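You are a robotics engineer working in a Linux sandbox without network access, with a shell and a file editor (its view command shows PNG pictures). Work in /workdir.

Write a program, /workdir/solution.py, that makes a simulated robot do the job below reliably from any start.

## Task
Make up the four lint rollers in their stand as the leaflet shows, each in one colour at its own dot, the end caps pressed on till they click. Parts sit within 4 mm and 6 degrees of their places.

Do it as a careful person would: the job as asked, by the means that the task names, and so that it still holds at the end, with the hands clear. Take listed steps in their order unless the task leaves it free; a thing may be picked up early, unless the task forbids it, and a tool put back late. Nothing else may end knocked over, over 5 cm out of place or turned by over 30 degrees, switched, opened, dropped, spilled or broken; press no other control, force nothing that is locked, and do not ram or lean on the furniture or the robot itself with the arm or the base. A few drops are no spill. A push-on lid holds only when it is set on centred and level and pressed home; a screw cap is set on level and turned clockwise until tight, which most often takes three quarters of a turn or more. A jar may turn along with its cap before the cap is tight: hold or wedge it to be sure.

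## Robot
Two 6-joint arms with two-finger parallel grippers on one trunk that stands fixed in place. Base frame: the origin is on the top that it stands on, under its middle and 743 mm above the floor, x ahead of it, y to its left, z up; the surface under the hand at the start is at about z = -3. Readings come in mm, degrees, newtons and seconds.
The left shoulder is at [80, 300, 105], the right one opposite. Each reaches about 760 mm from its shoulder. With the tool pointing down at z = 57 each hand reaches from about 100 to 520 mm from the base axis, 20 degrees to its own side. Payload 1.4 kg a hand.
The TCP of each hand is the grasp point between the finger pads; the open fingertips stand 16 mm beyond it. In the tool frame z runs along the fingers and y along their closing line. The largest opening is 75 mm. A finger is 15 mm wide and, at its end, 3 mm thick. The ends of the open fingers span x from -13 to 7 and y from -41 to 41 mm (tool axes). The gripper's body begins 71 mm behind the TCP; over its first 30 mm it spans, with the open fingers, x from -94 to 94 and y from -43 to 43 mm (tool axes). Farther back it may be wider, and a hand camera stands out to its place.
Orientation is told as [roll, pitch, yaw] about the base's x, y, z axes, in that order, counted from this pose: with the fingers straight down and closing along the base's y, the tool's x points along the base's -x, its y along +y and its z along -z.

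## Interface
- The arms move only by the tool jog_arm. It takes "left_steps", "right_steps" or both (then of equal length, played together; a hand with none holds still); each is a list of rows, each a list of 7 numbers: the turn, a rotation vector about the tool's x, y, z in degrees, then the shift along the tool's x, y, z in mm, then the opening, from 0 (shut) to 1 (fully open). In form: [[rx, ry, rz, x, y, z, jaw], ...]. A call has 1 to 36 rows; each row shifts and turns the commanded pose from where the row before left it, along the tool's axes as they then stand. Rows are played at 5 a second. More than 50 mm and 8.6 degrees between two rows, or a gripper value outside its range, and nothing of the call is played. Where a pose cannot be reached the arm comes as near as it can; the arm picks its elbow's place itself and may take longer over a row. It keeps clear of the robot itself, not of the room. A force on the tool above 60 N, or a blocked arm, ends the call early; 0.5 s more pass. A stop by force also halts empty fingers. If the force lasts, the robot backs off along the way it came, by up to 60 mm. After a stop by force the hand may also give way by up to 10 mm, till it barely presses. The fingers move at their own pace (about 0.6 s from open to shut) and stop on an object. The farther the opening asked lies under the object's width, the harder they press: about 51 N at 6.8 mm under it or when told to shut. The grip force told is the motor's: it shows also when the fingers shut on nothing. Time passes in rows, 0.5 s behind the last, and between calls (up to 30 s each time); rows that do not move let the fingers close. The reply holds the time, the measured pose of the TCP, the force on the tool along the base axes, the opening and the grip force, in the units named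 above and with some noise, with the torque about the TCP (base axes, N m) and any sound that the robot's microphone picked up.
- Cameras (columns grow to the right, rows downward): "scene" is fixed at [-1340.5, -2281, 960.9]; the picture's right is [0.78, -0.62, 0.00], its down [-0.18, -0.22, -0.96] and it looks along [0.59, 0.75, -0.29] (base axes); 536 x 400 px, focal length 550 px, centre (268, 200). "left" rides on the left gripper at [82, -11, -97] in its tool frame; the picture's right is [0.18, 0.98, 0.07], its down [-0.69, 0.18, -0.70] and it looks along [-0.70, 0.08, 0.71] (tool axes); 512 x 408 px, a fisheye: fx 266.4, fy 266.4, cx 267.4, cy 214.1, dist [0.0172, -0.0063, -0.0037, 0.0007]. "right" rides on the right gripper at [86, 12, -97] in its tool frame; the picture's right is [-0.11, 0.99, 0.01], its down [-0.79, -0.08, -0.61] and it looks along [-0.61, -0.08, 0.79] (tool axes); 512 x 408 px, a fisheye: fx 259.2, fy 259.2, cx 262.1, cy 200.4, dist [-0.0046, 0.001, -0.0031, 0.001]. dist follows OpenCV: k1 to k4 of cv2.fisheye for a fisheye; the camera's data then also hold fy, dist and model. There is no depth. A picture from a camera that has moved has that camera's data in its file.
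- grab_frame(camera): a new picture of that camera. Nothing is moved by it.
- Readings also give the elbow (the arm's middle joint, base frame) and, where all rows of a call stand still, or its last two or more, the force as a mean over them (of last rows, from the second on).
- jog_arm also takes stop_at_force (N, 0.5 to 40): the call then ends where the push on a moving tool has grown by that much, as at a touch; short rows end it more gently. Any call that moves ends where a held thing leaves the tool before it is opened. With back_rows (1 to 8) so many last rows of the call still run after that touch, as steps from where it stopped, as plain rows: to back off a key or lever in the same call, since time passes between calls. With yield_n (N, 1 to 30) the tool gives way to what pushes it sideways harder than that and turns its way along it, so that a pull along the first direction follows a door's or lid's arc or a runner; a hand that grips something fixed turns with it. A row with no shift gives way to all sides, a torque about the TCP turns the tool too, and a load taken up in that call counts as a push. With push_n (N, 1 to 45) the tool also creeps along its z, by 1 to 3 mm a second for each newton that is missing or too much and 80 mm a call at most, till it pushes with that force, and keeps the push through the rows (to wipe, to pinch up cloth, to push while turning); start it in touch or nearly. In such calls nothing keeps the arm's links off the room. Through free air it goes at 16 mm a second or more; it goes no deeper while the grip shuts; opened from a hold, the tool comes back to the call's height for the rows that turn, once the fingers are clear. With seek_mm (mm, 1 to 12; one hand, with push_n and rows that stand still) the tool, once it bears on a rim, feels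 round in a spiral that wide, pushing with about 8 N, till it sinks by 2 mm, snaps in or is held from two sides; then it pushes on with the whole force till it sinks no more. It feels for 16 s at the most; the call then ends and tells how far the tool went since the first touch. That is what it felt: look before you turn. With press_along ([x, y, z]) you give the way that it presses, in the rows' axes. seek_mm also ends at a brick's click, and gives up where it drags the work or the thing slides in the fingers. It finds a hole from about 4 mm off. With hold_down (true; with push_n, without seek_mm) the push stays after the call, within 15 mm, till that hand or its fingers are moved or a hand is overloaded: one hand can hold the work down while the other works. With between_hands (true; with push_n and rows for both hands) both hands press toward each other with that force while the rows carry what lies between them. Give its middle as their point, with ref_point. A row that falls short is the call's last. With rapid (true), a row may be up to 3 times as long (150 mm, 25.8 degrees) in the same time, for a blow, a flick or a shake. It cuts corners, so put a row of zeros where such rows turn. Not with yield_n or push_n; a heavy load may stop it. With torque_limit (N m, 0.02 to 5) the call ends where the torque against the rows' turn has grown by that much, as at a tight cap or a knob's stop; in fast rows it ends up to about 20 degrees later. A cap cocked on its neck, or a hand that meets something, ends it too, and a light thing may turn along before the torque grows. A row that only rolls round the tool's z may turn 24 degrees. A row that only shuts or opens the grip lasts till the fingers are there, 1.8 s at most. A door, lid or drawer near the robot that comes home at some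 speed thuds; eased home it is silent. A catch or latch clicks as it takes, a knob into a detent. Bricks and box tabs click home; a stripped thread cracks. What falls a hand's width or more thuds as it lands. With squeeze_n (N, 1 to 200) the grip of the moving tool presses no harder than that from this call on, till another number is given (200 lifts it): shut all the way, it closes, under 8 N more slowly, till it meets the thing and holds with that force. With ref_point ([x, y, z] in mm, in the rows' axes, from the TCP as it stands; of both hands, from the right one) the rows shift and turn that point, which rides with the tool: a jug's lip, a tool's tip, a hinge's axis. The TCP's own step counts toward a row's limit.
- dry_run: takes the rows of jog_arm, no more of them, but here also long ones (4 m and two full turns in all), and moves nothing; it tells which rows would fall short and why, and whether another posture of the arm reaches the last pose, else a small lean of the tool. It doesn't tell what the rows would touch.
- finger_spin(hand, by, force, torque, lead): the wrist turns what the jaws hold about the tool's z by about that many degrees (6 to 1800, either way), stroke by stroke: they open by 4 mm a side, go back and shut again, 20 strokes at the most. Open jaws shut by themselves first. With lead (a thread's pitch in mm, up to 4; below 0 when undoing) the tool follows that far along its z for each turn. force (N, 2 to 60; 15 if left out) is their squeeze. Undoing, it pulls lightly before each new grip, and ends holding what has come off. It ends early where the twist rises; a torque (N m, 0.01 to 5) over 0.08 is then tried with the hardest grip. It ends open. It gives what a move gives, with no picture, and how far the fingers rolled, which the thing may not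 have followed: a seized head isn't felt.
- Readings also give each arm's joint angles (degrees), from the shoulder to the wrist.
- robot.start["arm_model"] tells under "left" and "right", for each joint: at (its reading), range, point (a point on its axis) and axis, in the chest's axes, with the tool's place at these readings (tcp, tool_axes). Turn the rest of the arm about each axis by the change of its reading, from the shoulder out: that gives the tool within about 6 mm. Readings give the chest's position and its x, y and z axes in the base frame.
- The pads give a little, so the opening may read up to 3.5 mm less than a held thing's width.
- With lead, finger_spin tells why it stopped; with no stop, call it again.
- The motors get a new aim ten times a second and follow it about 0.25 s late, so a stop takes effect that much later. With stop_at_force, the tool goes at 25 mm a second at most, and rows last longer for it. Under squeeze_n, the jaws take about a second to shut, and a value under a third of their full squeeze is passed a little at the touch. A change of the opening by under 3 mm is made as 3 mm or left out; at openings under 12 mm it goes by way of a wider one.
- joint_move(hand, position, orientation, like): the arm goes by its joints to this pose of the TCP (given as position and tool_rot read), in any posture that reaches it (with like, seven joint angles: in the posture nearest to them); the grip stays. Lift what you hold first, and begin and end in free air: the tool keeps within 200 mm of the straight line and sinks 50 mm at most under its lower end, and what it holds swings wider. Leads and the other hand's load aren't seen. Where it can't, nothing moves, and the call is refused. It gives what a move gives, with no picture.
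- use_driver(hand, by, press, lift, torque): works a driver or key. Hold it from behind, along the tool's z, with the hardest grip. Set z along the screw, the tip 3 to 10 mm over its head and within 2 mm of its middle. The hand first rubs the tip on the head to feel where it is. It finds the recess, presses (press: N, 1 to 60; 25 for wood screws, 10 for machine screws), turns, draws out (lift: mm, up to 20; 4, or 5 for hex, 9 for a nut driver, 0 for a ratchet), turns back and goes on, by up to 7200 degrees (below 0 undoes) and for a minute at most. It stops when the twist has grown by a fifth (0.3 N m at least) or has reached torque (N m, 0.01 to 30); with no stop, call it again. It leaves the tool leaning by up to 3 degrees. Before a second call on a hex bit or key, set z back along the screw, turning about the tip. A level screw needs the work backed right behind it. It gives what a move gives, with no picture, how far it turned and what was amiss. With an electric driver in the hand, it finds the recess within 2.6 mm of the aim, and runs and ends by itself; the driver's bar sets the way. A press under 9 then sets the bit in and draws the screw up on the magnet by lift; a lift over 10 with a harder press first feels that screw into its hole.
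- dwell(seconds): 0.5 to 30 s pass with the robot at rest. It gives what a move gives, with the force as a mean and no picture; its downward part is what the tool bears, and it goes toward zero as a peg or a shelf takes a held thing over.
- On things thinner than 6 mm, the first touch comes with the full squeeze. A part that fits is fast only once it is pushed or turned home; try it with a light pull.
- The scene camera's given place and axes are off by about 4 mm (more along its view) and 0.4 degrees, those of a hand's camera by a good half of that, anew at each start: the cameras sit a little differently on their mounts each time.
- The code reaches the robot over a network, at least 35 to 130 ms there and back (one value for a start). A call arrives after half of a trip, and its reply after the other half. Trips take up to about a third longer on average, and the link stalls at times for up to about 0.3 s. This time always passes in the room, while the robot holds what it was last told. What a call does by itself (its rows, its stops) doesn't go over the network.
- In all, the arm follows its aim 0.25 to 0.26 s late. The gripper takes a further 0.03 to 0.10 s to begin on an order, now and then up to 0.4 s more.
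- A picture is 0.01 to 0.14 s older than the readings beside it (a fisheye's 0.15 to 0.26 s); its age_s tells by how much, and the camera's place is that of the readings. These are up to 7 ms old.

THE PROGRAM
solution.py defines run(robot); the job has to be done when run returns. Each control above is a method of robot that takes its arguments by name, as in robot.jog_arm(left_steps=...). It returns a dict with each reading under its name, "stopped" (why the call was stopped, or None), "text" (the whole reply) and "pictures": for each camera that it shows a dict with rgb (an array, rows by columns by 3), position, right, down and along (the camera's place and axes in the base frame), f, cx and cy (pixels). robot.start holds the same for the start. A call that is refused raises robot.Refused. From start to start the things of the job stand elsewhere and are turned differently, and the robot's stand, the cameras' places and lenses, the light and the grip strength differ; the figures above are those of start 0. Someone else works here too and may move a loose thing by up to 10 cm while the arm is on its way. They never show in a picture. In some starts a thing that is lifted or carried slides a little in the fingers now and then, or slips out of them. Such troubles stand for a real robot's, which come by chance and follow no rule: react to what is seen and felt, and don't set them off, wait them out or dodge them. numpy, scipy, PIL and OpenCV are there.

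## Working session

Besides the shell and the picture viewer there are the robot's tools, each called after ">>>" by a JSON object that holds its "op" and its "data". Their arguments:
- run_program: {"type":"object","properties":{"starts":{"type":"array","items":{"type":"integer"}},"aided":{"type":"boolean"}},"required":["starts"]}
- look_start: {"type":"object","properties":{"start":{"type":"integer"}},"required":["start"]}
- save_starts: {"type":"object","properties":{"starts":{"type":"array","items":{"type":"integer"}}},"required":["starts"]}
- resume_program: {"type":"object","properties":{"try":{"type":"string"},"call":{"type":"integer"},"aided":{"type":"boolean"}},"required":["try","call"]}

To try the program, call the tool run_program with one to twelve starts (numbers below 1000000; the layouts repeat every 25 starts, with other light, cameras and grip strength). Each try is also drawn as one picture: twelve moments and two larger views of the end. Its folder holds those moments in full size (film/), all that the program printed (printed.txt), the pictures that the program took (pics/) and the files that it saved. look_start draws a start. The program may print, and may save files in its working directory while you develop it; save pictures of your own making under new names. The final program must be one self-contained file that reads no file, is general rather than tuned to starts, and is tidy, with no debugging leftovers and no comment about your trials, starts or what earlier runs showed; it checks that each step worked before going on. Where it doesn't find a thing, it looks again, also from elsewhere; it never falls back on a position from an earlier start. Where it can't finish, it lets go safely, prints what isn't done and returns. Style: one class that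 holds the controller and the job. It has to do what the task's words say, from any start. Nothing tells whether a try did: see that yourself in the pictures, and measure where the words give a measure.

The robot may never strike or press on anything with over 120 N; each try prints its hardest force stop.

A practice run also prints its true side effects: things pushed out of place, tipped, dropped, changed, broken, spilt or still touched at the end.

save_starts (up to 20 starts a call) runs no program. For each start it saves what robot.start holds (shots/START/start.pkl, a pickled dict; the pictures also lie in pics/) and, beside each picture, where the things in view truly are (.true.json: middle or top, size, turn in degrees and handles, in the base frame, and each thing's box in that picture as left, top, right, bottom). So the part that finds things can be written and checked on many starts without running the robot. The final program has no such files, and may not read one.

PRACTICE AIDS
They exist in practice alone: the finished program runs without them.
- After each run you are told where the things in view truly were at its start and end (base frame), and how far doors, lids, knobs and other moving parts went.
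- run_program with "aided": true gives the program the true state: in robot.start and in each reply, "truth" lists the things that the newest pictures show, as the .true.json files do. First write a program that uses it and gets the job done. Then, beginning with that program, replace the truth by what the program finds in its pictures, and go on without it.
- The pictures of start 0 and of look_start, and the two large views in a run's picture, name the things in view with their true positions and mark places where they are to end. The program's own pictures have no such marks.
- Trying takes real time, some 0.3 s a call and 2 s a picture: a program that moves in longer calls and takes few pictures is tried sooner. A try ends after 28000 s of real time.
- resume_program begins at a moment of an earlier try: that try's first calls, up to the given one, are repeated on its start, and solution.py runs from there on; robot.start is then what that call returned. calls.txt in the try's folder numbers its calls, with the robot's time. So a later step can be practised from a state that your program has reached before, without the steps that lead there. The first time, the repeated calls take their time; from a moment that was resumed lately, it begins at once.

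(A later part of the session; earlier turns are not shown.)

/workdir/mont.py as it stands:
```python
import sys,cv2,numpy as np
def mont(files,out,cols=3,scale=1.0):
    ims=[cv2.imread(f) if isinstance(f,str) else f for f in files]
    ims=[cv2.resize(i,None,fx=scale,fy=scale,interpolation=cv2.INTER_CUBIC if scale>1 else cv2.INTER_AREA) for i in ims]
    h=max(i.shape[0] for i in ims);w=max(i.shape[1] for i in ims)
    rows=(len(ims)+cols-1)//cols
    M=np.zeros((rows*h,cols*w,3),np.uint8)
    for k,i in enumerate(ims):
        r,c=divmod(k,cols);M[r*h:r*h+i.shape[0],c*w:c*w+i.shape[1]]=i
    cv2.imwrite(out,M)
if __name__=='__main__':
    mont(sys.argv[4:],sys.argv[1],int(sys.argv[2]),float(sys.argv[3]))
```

View /workdir/tmp/a.png

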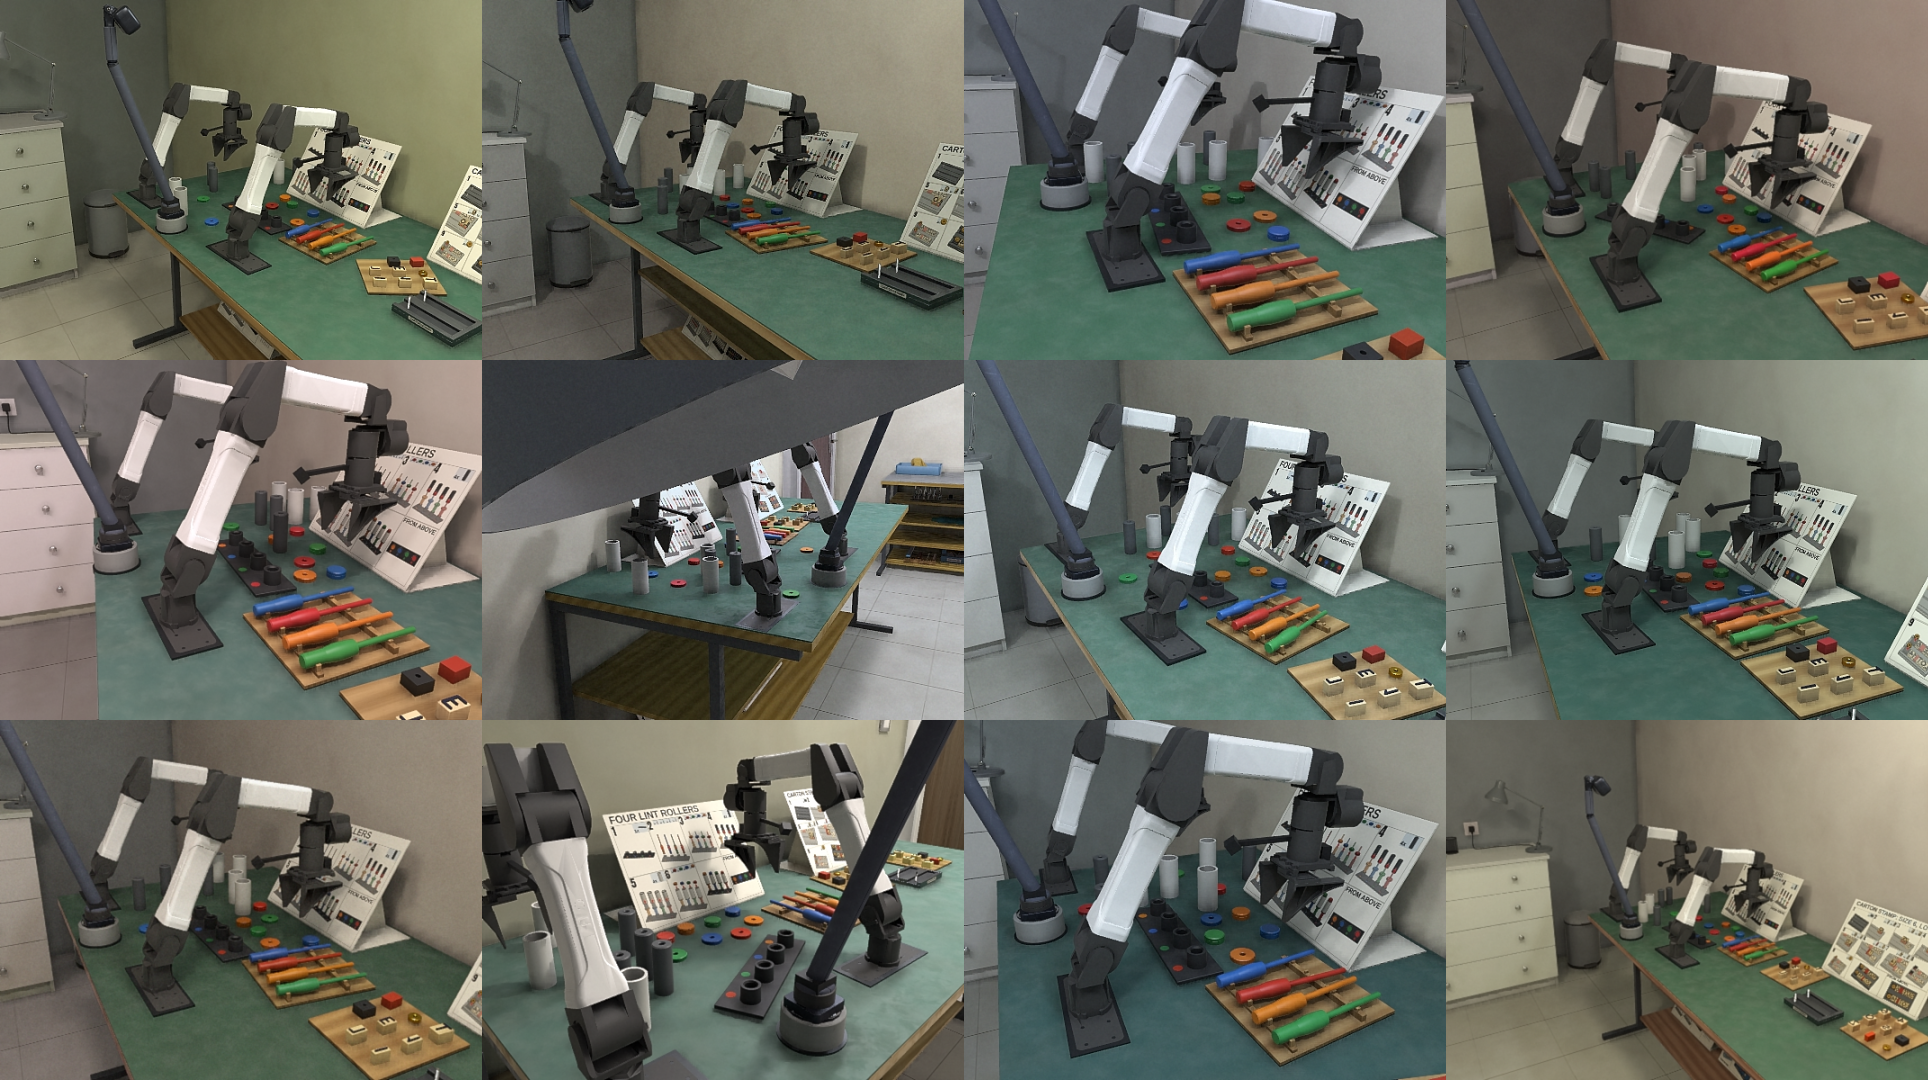

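View /workdir/tmp/b.png

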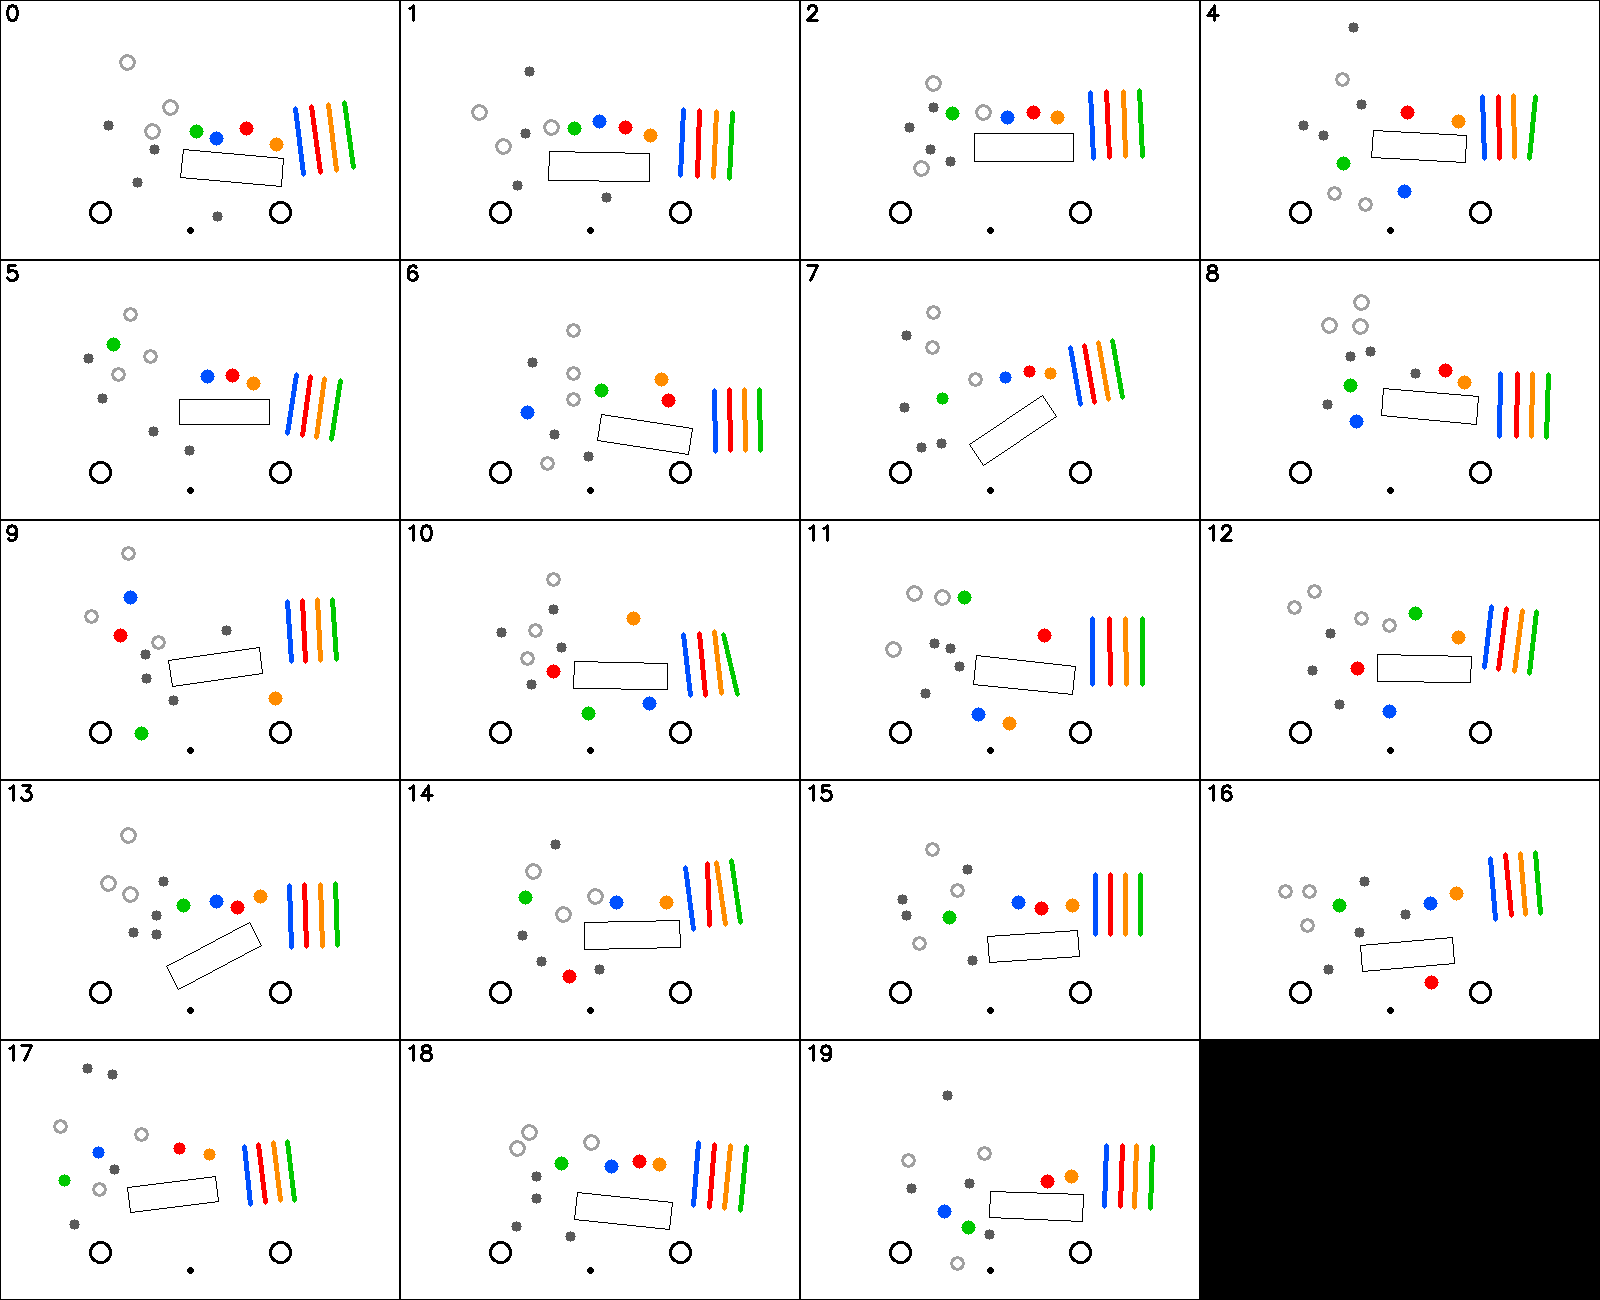

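```bash
cd /workdir && cat > kin0.py <<'E'
import numpy as np,pickle
from scipy.spatial.transform import Rotation as Rot
np.set_printoptions(precision=3,suppress=True,linewidth=200)
for st in (0,1,5,9):
  s=pickle.load(open(f'shots/{st}/start.pkl','rb'))
  print(st,s['chest position'],s['chest axes'])
  for h in('left','right'):
    m=s['arm_model'][h]
    q=np.array([0,0,0,90,0,90,0.]) 
    R=np.eye(3);t=np.zeros(3)
    out=[]
    for i in (0,1,3,4,5,6):
        a=np.array(m['axis'][i]);a=a/np.linalg.norm(a);p=np.array(m['point'][i])
        out.append((R@p+t+s['chest position'],R@a))
        Ri=Rot.from_rotvec(a*np.radians(q[i]-m['at'][i])).as_matrix()
        t=t+R@(p-Ri@p);R=R@Ri
    if st<2:
        for o in out: print('  ',*o)
    print(h,R@m['tcp']+t+s['chest position'],(R@np.array(m['tool_axes']).T).ravel(),s[h+'_position'],s[h+'_tool_rot'])
    p=s['pictures'][h]
    Rt=Rot.from_euler('xyz',s[h+'_tool_rot'],degrees=True).as_matrix()@np.diag([-1,1,-1.])
    print('   cam',Rt.T@(p['position']-s[h+'_position']),Rt.T@p['right'],Rt.T@p['along'],p['f'],p['cx'],p['cy'],p['dist'],p['rgb'].shape)
E
python3 kin0.py
python3 - <<'E'
import numpy as np,pickle
from scipy.spatial.transform import Rotation as Rot
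np.set_printoptions(precision=2,suppress=True,linewidth=200)
for st in range(20):
  try:s=pickle.load(open(f'/workdir/shots/{st}/start.pkl','rb'))
  except: continue
  o=[]
  for h in('left','right'):
    p=s['pictures'][h]
    Rt=Rot.from_euler('xyz',s[h+'_tool_rot'],degrees=True).as_matrix()@np.diag([-1,1,-1.])
    o+=[(Rt.T@(p['position']-s[h+'_position'])).round(),Rt.T@p['along']]
  print(st,*o,s['pictures']['scene']['position'],s['pictures']['scene']['f'])
E
```

```text
0 [0.0, -0.1, 104.9] [[1.0, 0.0, 0.0], [0.0, 1.0, 0.0], [0.0, 0.0, 1.0]]
   [ 60.  299.9  64. ] [ 0.  0. -1.]
   [ 80.001 299.895 104.9  ] [0. 1. 0.]
   [ 79.983 299.899 368.918] [ 0.  1. -0.]
   [324.939 299.862 428.923] [ 0.  1. -0.]
   [398.923 299.94  468.414] [ 0. -0.  1.]
   [434.247 299.869 428.99 ] [-1.  0.  0.]
left [565.233 299.916 384.993] [-0.  0.  1. -0.  1. -0. -1. -0. -0.] [398.1, 294.7, 113.8] [-0.5, 0.6, 0.2]
   cam [ 82.859 -12.757 -96.53 ] [0.183 0.981 0.067] [-0.698  0.081  0.712] 266.4 267.4 214.1 [ 0.017 -0.006 -0.004  0.001] (408, 512, 3)
   [  60.  -300.1   64. ] [0. 0. 1.]
   [  80.001 -300.082  104.9  ] [0. 1. 0.]
   [  79.928 -300.122  368.951] [ 0.  1. -0.]
   [ 324.965 -300.105  428.887] [ 0.  1. -0.]
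   [ 398.961 -300.151  468.429] [ 0. -0. -1.]
   [ 434.197 -300.146  428.945] [ 1. -0.  0.]
right [ 565.283 -300.117  384.912] [ 0.  0.  1. -0.  1. -0. -1. -0.  0.] [397.5, -294.2, 121.3] [0.7, 1.3, -0.4]
   cam [ 85.723  12.114 -97.84 ] [-0.106  0.994  0.011] [-0.609 -0.073  0.79 ] 259.2 262.1 200.4 [-0.005  0.001 -0.003  0.001] (408, 512, 3)
1 [0.0, -0.1, 105.0] [[1.0, 0.0, 0.0], [0.0, 1.0, 0.0], [0.0, 0.0, 1.0]]
   [ 60.  299.9  64.1] [ 0.  0. -1.]
   [ 80.001 299.882 105.   ] [0. 1. 0.]
   [ 79.981 299.83  368.986] [0. 1. 0.]
   [324.996 299.809 429.102] [ 0.  1. -0.]
   [399.058 299.854 468.628] [-0. -0.  1.]
   [434.308 299.875 429.112] [-1.  0. -0.]
left [565.343 299.831 385.127] [ 0.  0.  1.  0.  1. -0. -1.  0.  0.] [397.7, 294.4, 128.4] [-0.6, 0.8, 0.3]
   cam [ 82.697 -23.202 -98.017] [ 0.197  0.976 -0.089] [-0.678  0.202  0.707] 258.2 256.2 209.1 [ 0.015 -0.009 -0.004  0.001] (408, 512, 3)
   [  60.  -300.1   64.1] [0. 0. 1.]
   [  80.001 -300.109  105.   ] [0. 1. 0.]
   [  79.996 -300.091  368.995] [ 0.  1. -0.]
   [ 324.977 -300.123  429.003] [ 0.  1. -0.]
   [ 398.993 -300.13   468.525] [-0.  0. -1.]
   [ 434.286 -300.163  429.061] [ 1. -0. -0.]
right [ 565.254 -300.13   384.993] [-0. -0.  1. -0.  1. -0. -1. -0. -0.] [398.0, -294.2, 123.7] [0.6, 0.7, -0.1]
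   cam [ 84.421  12.977 -97.545] [-0.121  0.992  0.03 ] [-0.608 -0.098  0.788] 254.0 252.2 205.2 [ 0.017 -0.012 -0.006  0.   ] (408, 512, 3)
5 [-0.0, -0.0, 105.0] [[1.0, 0.0, 0.0], [0.0, 1.0, 0.0], [0.0, 0.0, 1.0]]
left [565.232 299.982 384.978] [-0.  0.  1.  0.  1. -0. -1.  0.  0.] [397.3, 294.8, 115.1] [-0.6, 0.7, 0.3]
   cam [ 78.158 -14.607 -96.405] [ 0.214  0.974 -0.072] [-0.633  0.194  0.749] 260.5 250.4 202.7 [ 0.014 -0.013 -0.002  0.001] (408, 512, 3)
right [ 565.183 -300.045  385.075] [ 0. -0.  1.  0.  1.  0. -1. -0.  0.] [397.0, -294.5, 122.1] [0.7, 1.4, -0.2]
   cam [ 74.413  14.719 -95.738] [-0.193  0.981 -0.038] [-0.665 -0.102  0.74 ] 257.1 243.8 202.9 [ 0.002 -0.019 -0.001 -0.   ] (408, 512, 3)
9 [-0.1, 0.3, 104.8] [[1.0, 0.0, 0.0], [0.0, 1.0, 0.0], [0.0, 0.0, 1.0]]
left [565.225 300.299 384.744] [-0.  0.  1. -0.  1. -0. -1. -0. -0.] [398.8, 294.3, 120.9] [-0.6, 0.3, 0.3]
   cam [ 81.512 -20.886 -96.361] [0.231 0.967 0.107] [-0.668  0.077  0.741] 281.4 248.9 207.2 [-0.    -0.019 -0.003  0.001] (408, 512, 3)
right [ 565.132 -299.708  384.938] [ 0.  0.  1. -0.  1. -0. -1. -0.  0.] [398.1, -294.7, 121.6] [0.7, 1.2, -0.4]
   cam [ 78.594  10.836 -95.75 ] [-0.25   0.968 -0.028] [-0.575 -0.125  0.809] 268.3 242.4 191.8 [ 0.046 -0.019 -0.006  0.   ] (408, 512, 3)
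0 [ 83. -13. -97.] [-0.7   0.08  0.71] [ 86.  12. -98.] [-0.61 -0.07  0.79] [-1340.5 -2281.    960.9] 549.5
1 [ 83. -23. -98.] [-0.68  0.2   0.71] [ 84.  13. -98.] [-0.61 -0.1   0.79] [ -246.5 -1160.8   608.9] 549.5
2 [ 82. -23. -95.] [-0.59  0.09  0.8 ] [  86.   19. -100.] [-0.71 -0.12  0.69] [ -577.2 -1383.9   705.5] 549.5
4 [ 76. -23. -96.] [-0.6   0.12  0.79] [ 82.  12. -98.] [-0.65 -0.17  0.74] [ -706.8 -1373.1   681.8] 549.5
5 [ 78. -15. -96.] [-0.63  0.19  0.75] [ 74.  15. -96.] [-0.66 -0.1   0.74] [ -593.7 -1450.4   432.8] 549.5
6 [ 82. -16. -99.] [-0.7   0.07  0.72] [ 82.  21. -96.] [-0.6  -0.19  0.78] [ -82.3 -998.8  350.6] 510.9
7 [  85.  -16. -100.] [-0.63  0.16  0.76] [  82.   16. -100.] [-0.68 -0.11  0.73] [ -196.6 -1162.5   540. ] 549.5
8 [ 82. -23. -98.] [-0.6   0.11  0.79] [ 74.  17. -96.] [-0.63 -0.11  0.77] [-111.8 -942.6  394.8] 466.6
9 [ 82. -21. -96.] [-0.67  0.08  0.74] [ 79.  11. -96.] [-0.57 -0.13  0.81] [-417.4 1368.7  492.7] 549.5
10 [ 78. -20. -95.] [-0.68  0.11  0.73] [ 82.  12. -97.] [-0.62 -0.19  0.76] [ -347.7 -1116.8   509.9] 549.5
11 [ 84. -13. -97.] [-0.7   0.14  0.7 ] [ 78.  22. -98.] [-0.68 -0.1   0.73] [ -284.1 -1243.4   456.4] 549.5
12 [ 83. -24. -99.] [-0.57  0.19  0.8 ] [  81.   14. -100.] [-0.69 -0.1   0.72] [ -202.1 -1209.4   533.4] 549.5
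13 [ 80. -19. -97.] [-0.61  0.07  0.79] [ 84.  11. -96.] [-0.58 -0.18  0.8 ] [-362.2  487.7  436.9] 492.6
14 [ 84. -22. -98.] [-0.65  0.17  0.74] [ 75.  13. -95.] [-0.68 -0.14  0.72] [   9.9 -943.9  471.9] 506.5
15 [ 77. -23. -95.] [-0.7   0.16  0.7 ] [ 79.  11. -95.] [-0.65 -0.16  0.74] [ -888.4 -1889.2   854.2] 549.5
16 [ 86. -18. -99.] [-0.59  0.16  0.79] [  80.   12. -100.] [-0.64 -0.1   0.76] [-703.6  707.4  570.1] 549.5
17 [ 84. -21. -99.] [-0.67  0.13  0.73] [  84.   19. -100.] [-0.64 -0.18  0.75] [-64.8 784.5 472.3] 442.5
18 [ 82. -22. -97.] [-0.68  0.18  0.71] [ 77.  16. -98.] [-0.69 -0.1   0.72] [ -674.  -2015.2   728.8] 549.5
19 [ 80. -15. -98.] [-0.66  0.14  0.74] [ 77.  13. -95.] [-0.71 -0.09  0.7 ] [ -34.5 -973.4  573.9] 463.6
```

```bash
cd /workdir && cat > base.py <<'E'
import time, pickle
import numpy as np, cv2
from scipy.spatial.transform import Rotation as Rot
np.set_printoptions(precision=2,suppress=True,linewidth=200)
FLIP=np.diag([-1.,1,-1])
SIDE={'left':1,'right':-1}
R0=np.array([[0,0,1.],[0,1,0],[-1,0,0]])
def rx(a):
    c,s=np.cos(np.radians(a)),np.sin(np.radians(a));return np.array([[1,0,0],[0,c,-s],[0,s,c]])
def ry(a):
    c,s=np.cos(np.radians(a)),np.sin(np.radians(a));return np.array([[c,0,s],[0,1,0],[-s,0,c]])
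def rz(a):
    c,s=np.cos(np.radians(a)),np.sin(np.radians(a));return np.array([[c,-s,0],[s,c,0],[0,0,1]])
def to_q(h,j):
    s=-SIDE[h]
    return np.array([s*j[0],j[1],j[3]-90,j[4],s*(j[5]-90),s*j[6]])
def from_q(h,q):
    s=-SIDE[h]
    return [s*q[0],q[1],0,q[2]+90,q[3],90+s*q[4],s*q[5]]
def fk(h,q):
    R=rz(q[0]);p=np.array([60,300*SIDE[h],105.])+R@[20,0,0]
    R=R@ry(q[1]);p=p+R@[0,0,264]
    R=R@ry(q[2]);p=p+R@[245,0,60]
    R=R@ry(q[3]);p=p+R@[74,0,0]
    R=R@rz(-q[4])@rx(q[5])@R0
    return p+R@[44,0,166.3],R
def ik(h,p,R):
    W=np.asarray(p)-R@[44,0,166.3]-[60,300*SIDE[h],105.]
    q1=np.degrees(np.arctan2(W[1],W[0]))
    M=rz(-q1)@R@R0.T
    z=M[:,0]
    q5=-np.degrees(np.arcsin(z[1]));s=np.degrees(np.arctan2(-z[2],z[0]))
    N=rz(q5)@ry(-s)@M
    q6=np.degrees(np.arctan2(N[2,1],N[1,1]))
    r=np.hypot(W[0],W[1])-20-74*np.cos(np.radians(s));zz=W[2]+74*np.sin(np.radians(s))
    L=np.hypot(245,60);d=np.hypot(r,zz)
    c=(d*d-264**2-L*L)/(2*264*L)
    if abs(c)>1: return None
    b=np.arccos(c)
    q2=np.degrees(np.arctan2(r,zz)-np.arctan2(L*np.sin(b),264+L*np.cos(b)))
    q3=np.degrees(b)-90+np.degrees(np.arctan2(60,245))
    return np.array([q1,q2,q3,s-q2-q3,q5,q6])
def pose(r,h):
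    return np.array(r[h+'_position']),Rot.from_euler('xyz',r[h+'_tool_rot'],degrees=True).as_matrix()@FLIP
def rpy(R): return Rot.from_matrix(R@FLIP).as_euler('xyz',degrees=True)
def ori(yaw,tilt,roll=0): return rz(yaw)@ry(-tilt)@FLIP@rz(roll)
def rows(p0,Ra,p1,Rb,jaw,step=40,turn=7):
    rv=Rot.from_matrix(Ra.T@Rb).as_rotvec(degrees=True)
    n=int(max(1,np.ceil(np.linalg.norm(np.array(p1)-p0)/step),np.ceil(np.linalg.norm(rv)/turn)))
    out=[];R=Ra
    for i in range(n):
        out.append([*map(float,rv/n),*map(float,R.T@(np.array(p1)-p0)/n),jaw])
        R=R@Rot.from_rotvec(rv/n,degrees=True).as_matrix()
    return out
E
python3 - <<'E'
import sys;sys.path.insert(0,'/workdir')
from base import *
s=pickle.load(open('/workdir/shots/0/start.pkl','rb'))
for h in SIDE:
    q=to_q(h,s[h+'_joint angles']);print(q,fk(h,q)[0],pose(s,h)[0],ik(h,*pose(s,h)))
    q=np.array([20,30,10,40,30,50.]);print(ik(h,*fk(h,q)))
# max height by tilt
for tilt in (0,10,20,30,40,50,60,75,90):
    o=[]
    for r in (100,150,200,250,300,350,400,450,500,550,600,650,700):
        zs=[z for z in range(0,600,5) if (q:=ik('right',[60+r,-300,z],ori(0,tilt))) is not None and abs(q[3])<87 and -87<q[2]<84 and -87<q[1]<117 and abs(q[0])<90]
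        o.append(f'{r}:{min(zs)}-{max(zs)}' if zs else f'{r}:-')
    print(tilt,*o)
E
cat base.py > solution.py; cat >> solution.py <<'E'
def run(robot):
    import os
    print(os.getcwd(),os.listdir('.'))
    r=robot.start
    def T(f,**k):
        t=time.time();r=f(**k);print('real',round(time.time()-t,2),list(r.get('pictures',{})));return r
    h='right'
    p,R=pose(r,h)
    r=T(robot.jog_arm,right_steps=[[0,0,0,0,0,-20,1]]);print(r['text']);print([k for k in r])
    r=T(robot.jog_arm,right_steps=[[0,0,0,0,0,0,1]]);print(r['text'])
    r=T(robot.dry_run,right_steps=[[0,0,0,0,0,-200,1]]);print(r['text'])
    for pos,yaw,tilt in (([380,-250,230],20,30),([380,-220,260],25,40),([400,-170,280],10,40),([400,-50,280],10,40),([400,-50,190],10,30),([400,-170,190],0,30),([400,-260,190],0,30),([280,-150,180],40,0),([260,-120,120],40,0),([380,-380,180],0,0),([320,-420,120],0,0)):
        r=T(robot.joint_move,hand=h,position=pos,orientation=list(rpy(ori(yaw,tilt))));print(pos,rpy(ori(yaw,tilt)),r['t'],r[h+'_position'],r[h+'_tool_rot'],r[h+'_contact_force'],ik(h,pos,ori(yaw,tilt))-to_q(h,r[h+'_joint angles']))
        g=T(robot.grab_frame,camera=h)
    print(r['text']);print(g['text'],list(g));print(g.get('truth'))
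E
```

```text
[ -0.6  25.2 -13.7  79.1   0.5  -0.8] [397.9  294.4  114.01] [398.1 294.7 113.8] [ -0.55  25.24 -13.71  79.06   0.51  -0.75]
[20. 30. 10. 40. 30. 50.]
[  0.5  26.  -16.4  81.7  -0.7   0.9] [ 397.83 -294.33  121.36] [ 397.5 -294.2  121.3] [  0.51  25.9  -16.25  81.63  -0.72   0.91]
[20. 30. 10. 40. 30. 50.]
0 100:0-140 150:0-165 200:0-170 250:0-170 300:0-160 350:0-140 400:0-105 450:0-45 500:- 550:- 600:- 650:- 700:-
10 100:0-160 150:0-190 200:0-205 250:0-210 300:0-210 350:0-195 400:0-170 450:0-125 500:0-45 550:- 600:- 650:- 700:-
20 100:0-185 150:0-220 200:0-245 250:0-255 300:0-255 350:0-245 400:0-225 450:0-190 500:0-135 550:0-25 600:- 650:- 700:-
30 100:0-215 150:0-260 200:0-285 250:0-300 300:0-300 350:0-295 400:0-280 450:0-250 500:0-200 550:0-130 600:0-10 650:- 700:-
40 100:25-255 150:0-305 200:0-330 250:0-345 300:0-350 350:0-345 400:0-330 450:0-305 500:0-260 550:0-205 600:0-125 650:- 700:-
50 100:100-310 150:15-350 200:5-380 250:0-395 300:0-400 350:0-395 400:0-380 450:0-350 500:0-315 550:0-270 600:0-210 650:0-120 700:-
60 100:- 150:105-405 200:40-430 250:25-445 300:0-445 350:0-440 400:0-425 450:0-400 500:0-370 550:0-330 600:0-280 650:0-210 700:0-95
75 100:- 150:200-490 200:135-505 250:90-515 300:70-510 350:0-500 400:0-490 450:0-470 500:0-445 550:0-410 600:0-370 650:0-310 700:0-235
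90 100:- 150:- 200:225-570 250:150-575 300:145-575 350:85-565 400:75-555 450:60-540 500:25-515 550:0-485 600:0-445 650:0-395 700:0-330
```

>>> {"op": "run_program", "data": {"starts": [1], "aided": true}}

```text
start 1: the program crashed; ended at 10 s after 18 calls; force stops 0; side effects: none; picture: runs/002_start1/film.png
truly, at the start (base frame, mm): roller stand middle [211.0, -31.0, 20.0], turned 89.0 degrees; orange roller handle middle [286.0, -417.0, 25.0], turned -92.0 degrees; orange guard ring middle [316.0, -201.0, 4.0], turned -111.0 degrees; roller core middle [529.0, 203.0, 51.0], turned 5.0 degrees; sticky refill middle [341.0, 130.0, 51.0], turned 90.0 degrees; blue roller handle middle [291.0, -307.0, 25.0], turned -92.0 degrees; blue guard ring middle [363.0, -31.0, 4.0], turned -93.0 degrees; roller core middle [150.0, 241.0, 51.0], turned -60.0 degrees; sticky refill middle [277.0, 287.0, 51.0], turned 62.0 degrees; green roller handle middle [283.0, -470.0, 25.0], turned -92.0 degrees; green guard ring middle [339.0, 53.0, 4.0], turned -103.0 degrees; roller core middle [322.0, 214.0, 51.0], turned -91.0 degrees; sticky refill middle [391.0, 368.0, 51.0], turned -40.0 degrees; red roller handle middle [288.0, -362.0, 25.0], turned -92.0 degrees; red guard ring middle [343.0, -118.0, 4.0], turned -30.0 degrees; roller core middle [109.0, -55.0, 51.0], turned 135.0 degrees
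truly, at the end (base frame, mm): roller stand middle [211.0, -31.0, 20.0], turned 89.0 degrees; orange roller handle middle [286.0, -417.0, 25.0], turned -92.0 degrees; orange guard ring middle [316.0, -201.0, 4.0], turned -111.0 degrees; roller core middle [529.0, 203.0, 51.0], turned 5.0 degrees; sticky refill middle [341.0, 130.0, 51.0], turned 90.0 degrees; blue roller handle middle [291.0, -307.0, 25.0], turned -92.0 degrees; blue guard ring middle [363.0, -31.0, 4.0], turned -93.0 degrees; roller core middle [150.0, 241.0, 51.0], turned -60.0 degrees; sticky refill middle [277.0, 287.0, 51.0], turned 62.0 degrees; green roller handle middle [283.0, -470.0, 25.0], turned -92.0 degrees; green guard ring middle [339.0, 53.0, 4.0], turned -103.0 degrees; roller core middle [322.0, 214.0, 51.0], turned -91.0 degrees; sticky refill middle [391.0, 368.0, 51.0], turned -40.0 degrees; red roller handle middle [288.0, -362.0, 25.0], turned -92.0 degrees; red guard ring middle [343.0, -118.0, 4.0], turned -30.0 degrees; roller core middle [109.0, -55.0, 51.0], turned 135.0 degrees
9, 85.7, 89.4, 0.7]
right_elbow: [193.9, -298.0, 342.9]
right joints allow a turn about the tool's z of: [120.0, -120.0]
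chest position: [0.0, -0.1, 105.0]
chest axes: [[1.0, 0.0, 0.0], [0.0, 1.0, 0.0], [0.0, 0.0, 1.0]]
real 0.13 []
right hand would fall short: row 1 (row 1: joint 4 at its end (1 is at the shoulder); short by 193.0 mm and 0.0 degrees; no clear posture reaches the last pose from here)
real 0.78 []
[380, -250, 230] [  0. -30.  20.] 2.8 [372.7, -253.6, 238.8] [0.0, -30.0, 18.3] [0.0, -0.6, 1.7] [ 0.2   0.92  1.21 -2.1  -0.81 -1.32]
real 0.9 ['right']
real 0.58 []
[380, -220, 260] [ -0. -40.  25.] 3.8 [377.2, -224.6, 260.0] [0.1, -38.6, 23.9] [0.0, -0.3, 3.4] [ 0.45 -0.54  1.09 -1.89 -0.58 -0.25]
real 0.78 ['right']
real 0.65 []
[400, -170, 280] [  0. -40.  10.] 4.9 [400.7, -164.8, 280.6] [0.5, -40.9, 13.2] [-2.8, -1.3, -2.4] [ 0.14  0.52 -0.93  1.62  2.52  2.63]
real 0.81 ['right']
real 0.71 []
[400, -50, 280] [  0. -40.  10.] 6.0 [400.4, -42.4, 278.1] [1.2, -39.9, 11.7] [-1.7, -2.3, -2.8] [-0.07 -0.03 -0.66  1.61  2.14  1.57]
real 1.07 ['right']
real 0.67 []
[400, -50, 190] [  0. -30.  10.] 7.1 [395.7, -55.5, 188.8] [-2.1, -28.9, 11.4] [1.1, 1.1, 1.6] [-0.18 -0.02  0.17 -1.77 -0.93  0.64]
real 0.84 ['right']
real 0.67 []
[400, -170, 190] [  0. -30.   0.] 8.2 [398.9, -174.9, 192.6] [-0.9, -29.6, -1.0] [1.7, 0.0, 2.1] [ 0.29 -0.29  1.15 -1.71 -1.07 -0.81]
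real 0.73 ['right']
real 0.65 []
[400, -260, 190] [  0. -30.   0.] 9.3 [399.4, -263.4, 190.1] [-0.6, -29.3, -2.0] [2.1, 0.9, 2.1] [ 0.12 -0.61  0.94 -1.2  -1.45 -1.7 ]
real 0.77 ['right']
Traceback (most recent call last):
  File "solution.py", line 67, in run
    r=T(robot.joint_move,hand=h,position=pos,orientation=list(rpy(ori(yaw,tilt))));print(pos,rpy(ori(yaw,tilt)),r['t'],r[h+'_position'],r[h+'_tool_rot'],r[h+'_contact_force'],ik(h,pos,ori(yaw,tilt))-to_q(h,r[h+'_joint angles']))
  File "solution.py", line 60, in T
    t=time.time();r=f(**k);print('real',round(time.time()-t,2),list(r.get('pictures',{})));return r
                    ~^^^^^
Refused: it found no way there; nothing moved
```

```bash
cd /workdir && ls -R runs | head -60; head -c 3000 runs/002_start1/printed.txt; cat runs/002_start1/calls.txt | head -8; python3 - <<'E'
import cv2,glob
from mont import mont
fs=sorted(glob.glob('runs/002_start1/pics/*right.png'));print(fs)
mont([cv2.imread(f)[::-1,::-1] for f in fs[-6:]],'tmp/a.png',3,1.25)
E
```

```text
runs:
002_start1

runs/002_start1:
calls.txt
film
film.png
pics
printed.txt
solution.py

runs/002_start1/film:
00_0s.png
01_0s.png
02_0s.png
03_6s.png
04_6s.png
05_6s.png
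06_6s.png
07_6s.png
08_6s.png
09_10s.png
10_10s.png
11_10s.png

runs/002_start1/pics:
000_left.json
000_left.png
000_right.json
000_right.png
000_scene.json
000_scene.png
005_right.json
005_right.png
007_right.json
007_right.png
009_right.json
009_right.png
012_right.json
012_right.png
014_right.json
014_right.png
016_right.json
016_right.png
018_right.json
018_right.png
/workdir/runs/002_start1 ['.link', 'solution.py', 'printed.txt', 'pics']
real 0.51 []
t: 0.8
left_position: [397.7, 294.1, 128.4]
left_tool_rot: [-0.6, 0.8, 0.3]
left_contact_force: [0.2, -1.0, -0.2]
left_moment: [0.01, 0.03, -0.02]
left_opening: 75.0
left_gripper_force: 0.0
left_joint angles: [0.6, 25.6, 0.0, 72.4, 82.7, 89.3, 0.8]
left_elbow: [194.1, 299.0, 342.8]
right_position: [401.6, -294.1, 143.7]
right_tool_rot: [0.6, -0.7, -0.1]
right_contact_force: [-3.5, -0.4, -2.2]
right_moment: [-0.01, -0.05, -0.01]
right_opening: 75.0
right_gripper_force: 0.1
right_joint angles: [0.6, 25.5, 0.0, 68.9, 84.9, 89.4, 0.7]
right_elbow: [193.9, -298.0, 342.9]
right joints allow a turn about the tool's z of: [120.0, -120.0]
chest position: [0.0, -0.1, 105.0]
chest axes: [[1.0, 0.0, 0.0], [0.0, 1.0, 0.0], [0.0, 0.0, 1.0]]
['stopped', 'text', 't', 'left_position', 'left_tool_rot', 'left_contact_force', 'left_moment', 'left_opening', 'left_gripper_force', 'left_joint angles', 'left_elbow', 'right_position', 'right_tool_rot', 'right_contact_force', 'right_moment', 'right_opening', 'right_gripper_force', 'right_joint angles', 'right_elbow', "right joints allow a turn about the tool's z of", 'chest position', 'chest axes', 'truth', 'pictures']
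real 0.51 []
t: 1.6
left_position: [397.7, 294.1, 128.4]
left_tool_rot: [-0.6, 0.8, 0.3]
left_contact_force: [0.2, -0.3, -0.3]
left_mean force: [0.07, -0.13, -0.04]
left_moment: [-0.01, -0.01, -0.01]
left_opening: 75.0
left_gripper_force: 0.0
left_joint angles: [0.6, 25.6, 0.0, 72.4, 82.7, 89.3, 0.8]
left_elbow: [194.1, 299.0, 342.8]
right_position: [398.2, -294.1, 144.1]
right_tool_rot: [0.6, 0.1, -0.1]
right_contact_force: [-2.6, 0.3, -1.8]
right_mean force: [-2.75, 0.16, -1.4]
right_moment: [0.03, -0.03, -0.02]
right_opening: 75.0
right_gripper_force: 0.1
right_joint angles: [0.6, 25.5, 0.0, 68.9, 85.7, 89.4, 0.7]
right_elbow: [193.9, -298.0, 342.9]
right joints allow a turn about the tool's z of: [120.0, -120.0]
chest position: [0.0, -0.1, 105.0]
chest axes: [[1.0, 0.0, 0.0], [0.0, 1.0, 0.0], [0.0, 0.0, 1.0]]
real 0.13 []
right hand would fall short: row 1 (row 1: joint 4 at its end (1 is at the shoulder); short by 193.0 mm and 0.0 degrees; no clear posture reaches the last pose from here)
real 0.78 []
[380, -250, 230] [  0. -30.  20.] 2.8 [372.7, -253.6, 238.8] [0.0, -30.0, 18.3] [0.0, -0.6, 1.7] [ 0.2   0.92  1.21 -2.1  -0.81 -1.32]
real 0.9 ['right']
real 0.58 []
[380, -220, 260] [ -0. -40.  25.] 3.8 [377.2, -224.6, 260.0] [0.1, -38.6, 23.9] [0.0, -0.3, 3.4] [ 0.45 -0.54  1.09 -1.89 -0.58 -0.25]
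real 0.78 ['right']
real 0.65 []
[400, -170, 280] [  0. -40.  10.] 4.9 [400.7, -164.8, 280.6] [0.5, -40.9, 13.2] [-2.8, -1.3, -2.4] [ 0.14  0.52 -0.93  1.62  2.52  2.63]
real 0.81 ['right']
real 0.71 []
[400, -50, 280] [  0. -40.  10.] 6.0 [400.4, -42.4, 278.1] [1.2, -39.9, 11.7] [-1.7, -2.3, -2.8] [-0.07 -0.03 -0.66  1.61  2.14  1.57]
real 1.07 ['right']
real 0.67 []
[400, -50, 190] [  0. -30.  10.] 7.1 [395.7, -55.5, 188.81 0.8 s jog_arm
2 1.6 s jog_arm
3 1.7 s dry_run
4 2.8 s joint_move
5 2.9 s grab_frame
6 3.8 s joint_move
7 3.9 s grab_frame
8 4.9 s joint_move
['runs/002_start1/pics/000_right.png', 'runs/002_start1/pics/005_right.png', 'runs/002_start1/pics/007_right.png', 'runs/002_start1/pics/009_right.png', 'runs/002_start1/pics/012_right.png', 'runs/002_start1/pics/014_right.png', 'runs/002_start1/pics/016_right.png', 'runs/002_start1/pics/018_right.png']
```

View /workdir/tmp/a.png

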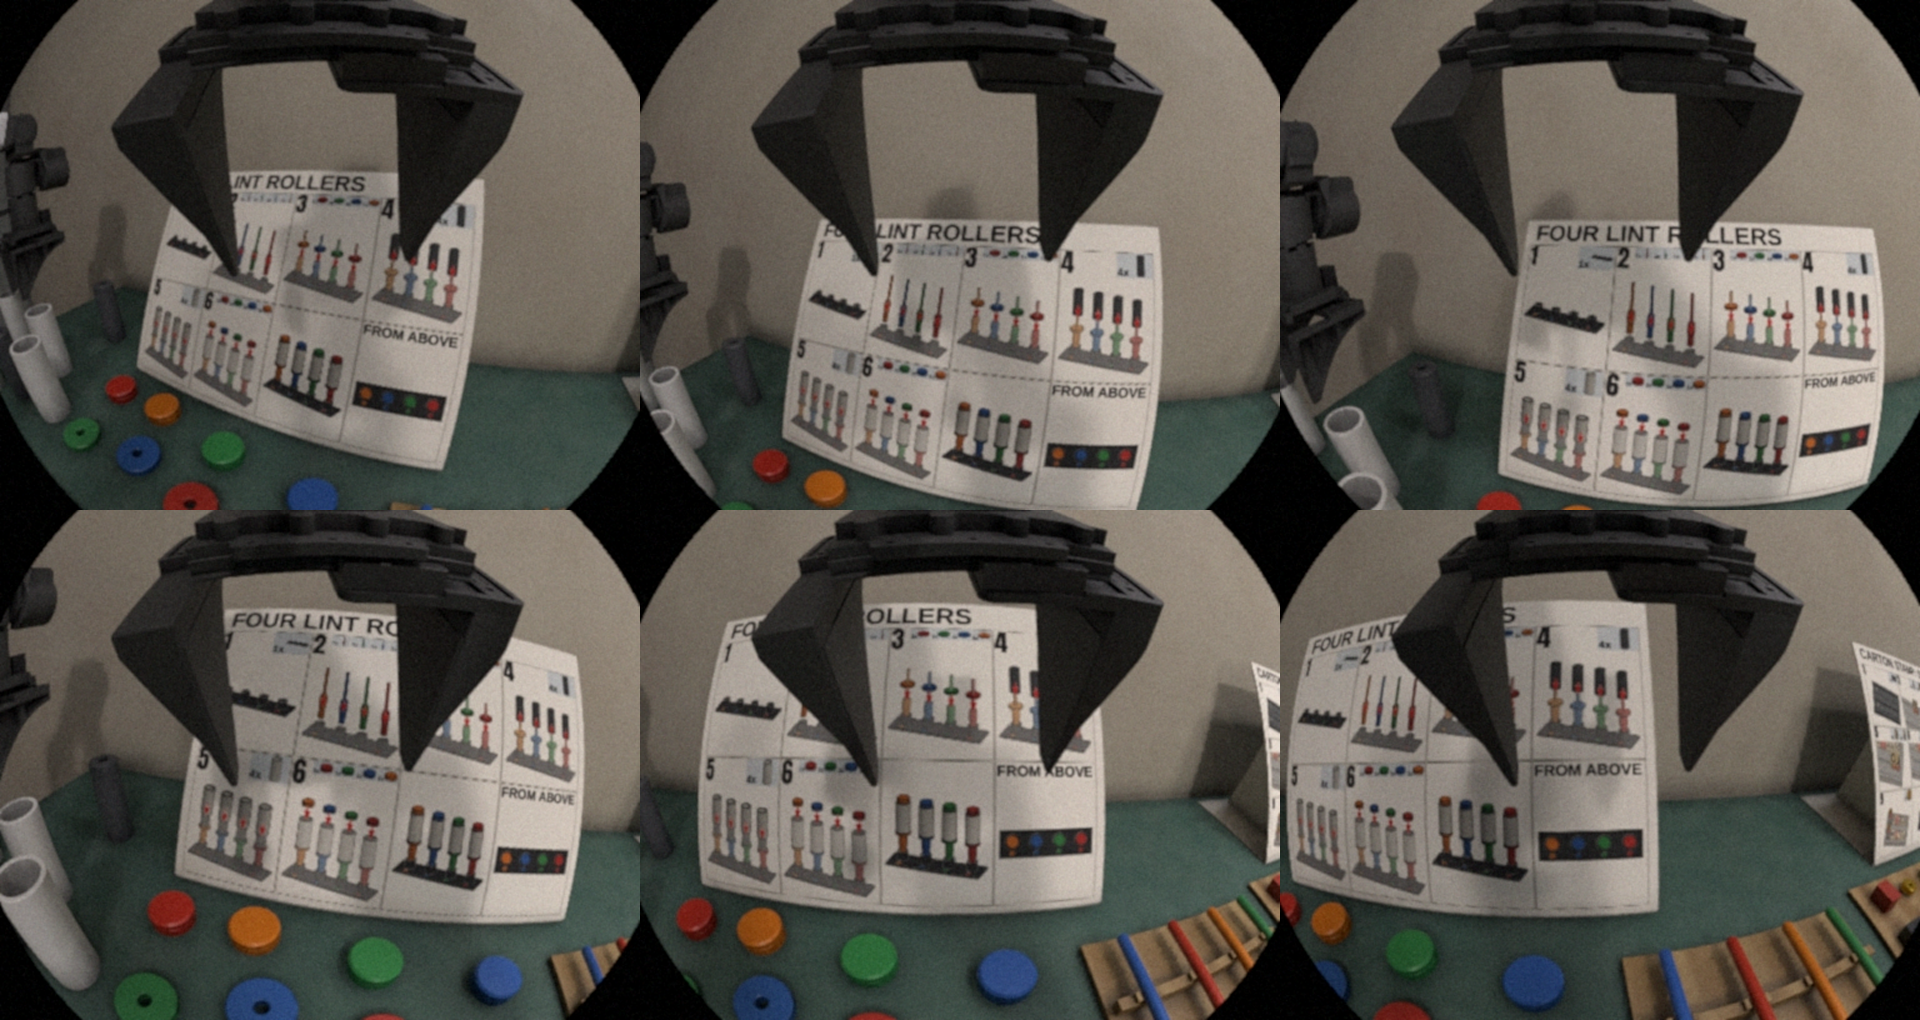

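```bash
cd /workdir && cat base.py > solution.py; cat >> solution.py <<'E'
def run(robot):
    r=robot.start
    h='right'
    st={}
    def show(tag,r):
        p,R=st['c']
        print(tag,r['t'],'dp',pose(r,h)[0]-p,'dq',to_q(h,r[h+'_joint angles'])-ik(h,p,R),'F',r[h+'_contact_force'],r[h+'_moment'],r['stopped'])
    def go(p,R,jaw=1,tag='go',**k):
        r=robot.jog_arm(right_steps=rows(*st['c'],p,R,jaw,**k));st['c']=(np.array(p,float),R);show(tag,r);return r
    p=np.array([330,-200,220.]);R=ori(30,30)
    r=robot.joint_move(hand=h,position=list(p),orientation=list(rpy(R)));st['c']=(p,R);show('jm',r)
    for i in range(4): show('dwell',robot.dwell(seconds=0.5))
    show('dwell5',robot.dwell(seconds=5))
    for i in range(3): go(p,R,tag='zero')
    for ax in range(3):
        for sg in (1,-1):
            for i in range(8):
                p=p+np.eye(3)[ax]*2*sg;go(p,R,tag=f'ax{ax}{sg:+d}')
    for pos,yaw,tilt in (([280,-150,165],40,0),([300,-20,165],50,5),([280,-40,120],50,0),([260,-120,100],40,0),([240,-140,100],60,20),([340,-300,165],0,0),([370,-380,155],0,0),([320,-390,120],0,0),([290,-390,80],0,0),([290,-350,100],80,10)):
        go(pos,ori(yaw,tilt));show('dwell',robot.dwell(seconds=0.5));show('dwell',robot.dwell(seconds=1))
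        g=robot.grab_frame(camera=h)
    print(g['text'],list(g));print(g.get('truth'))
E
```

```text
(no output)
```

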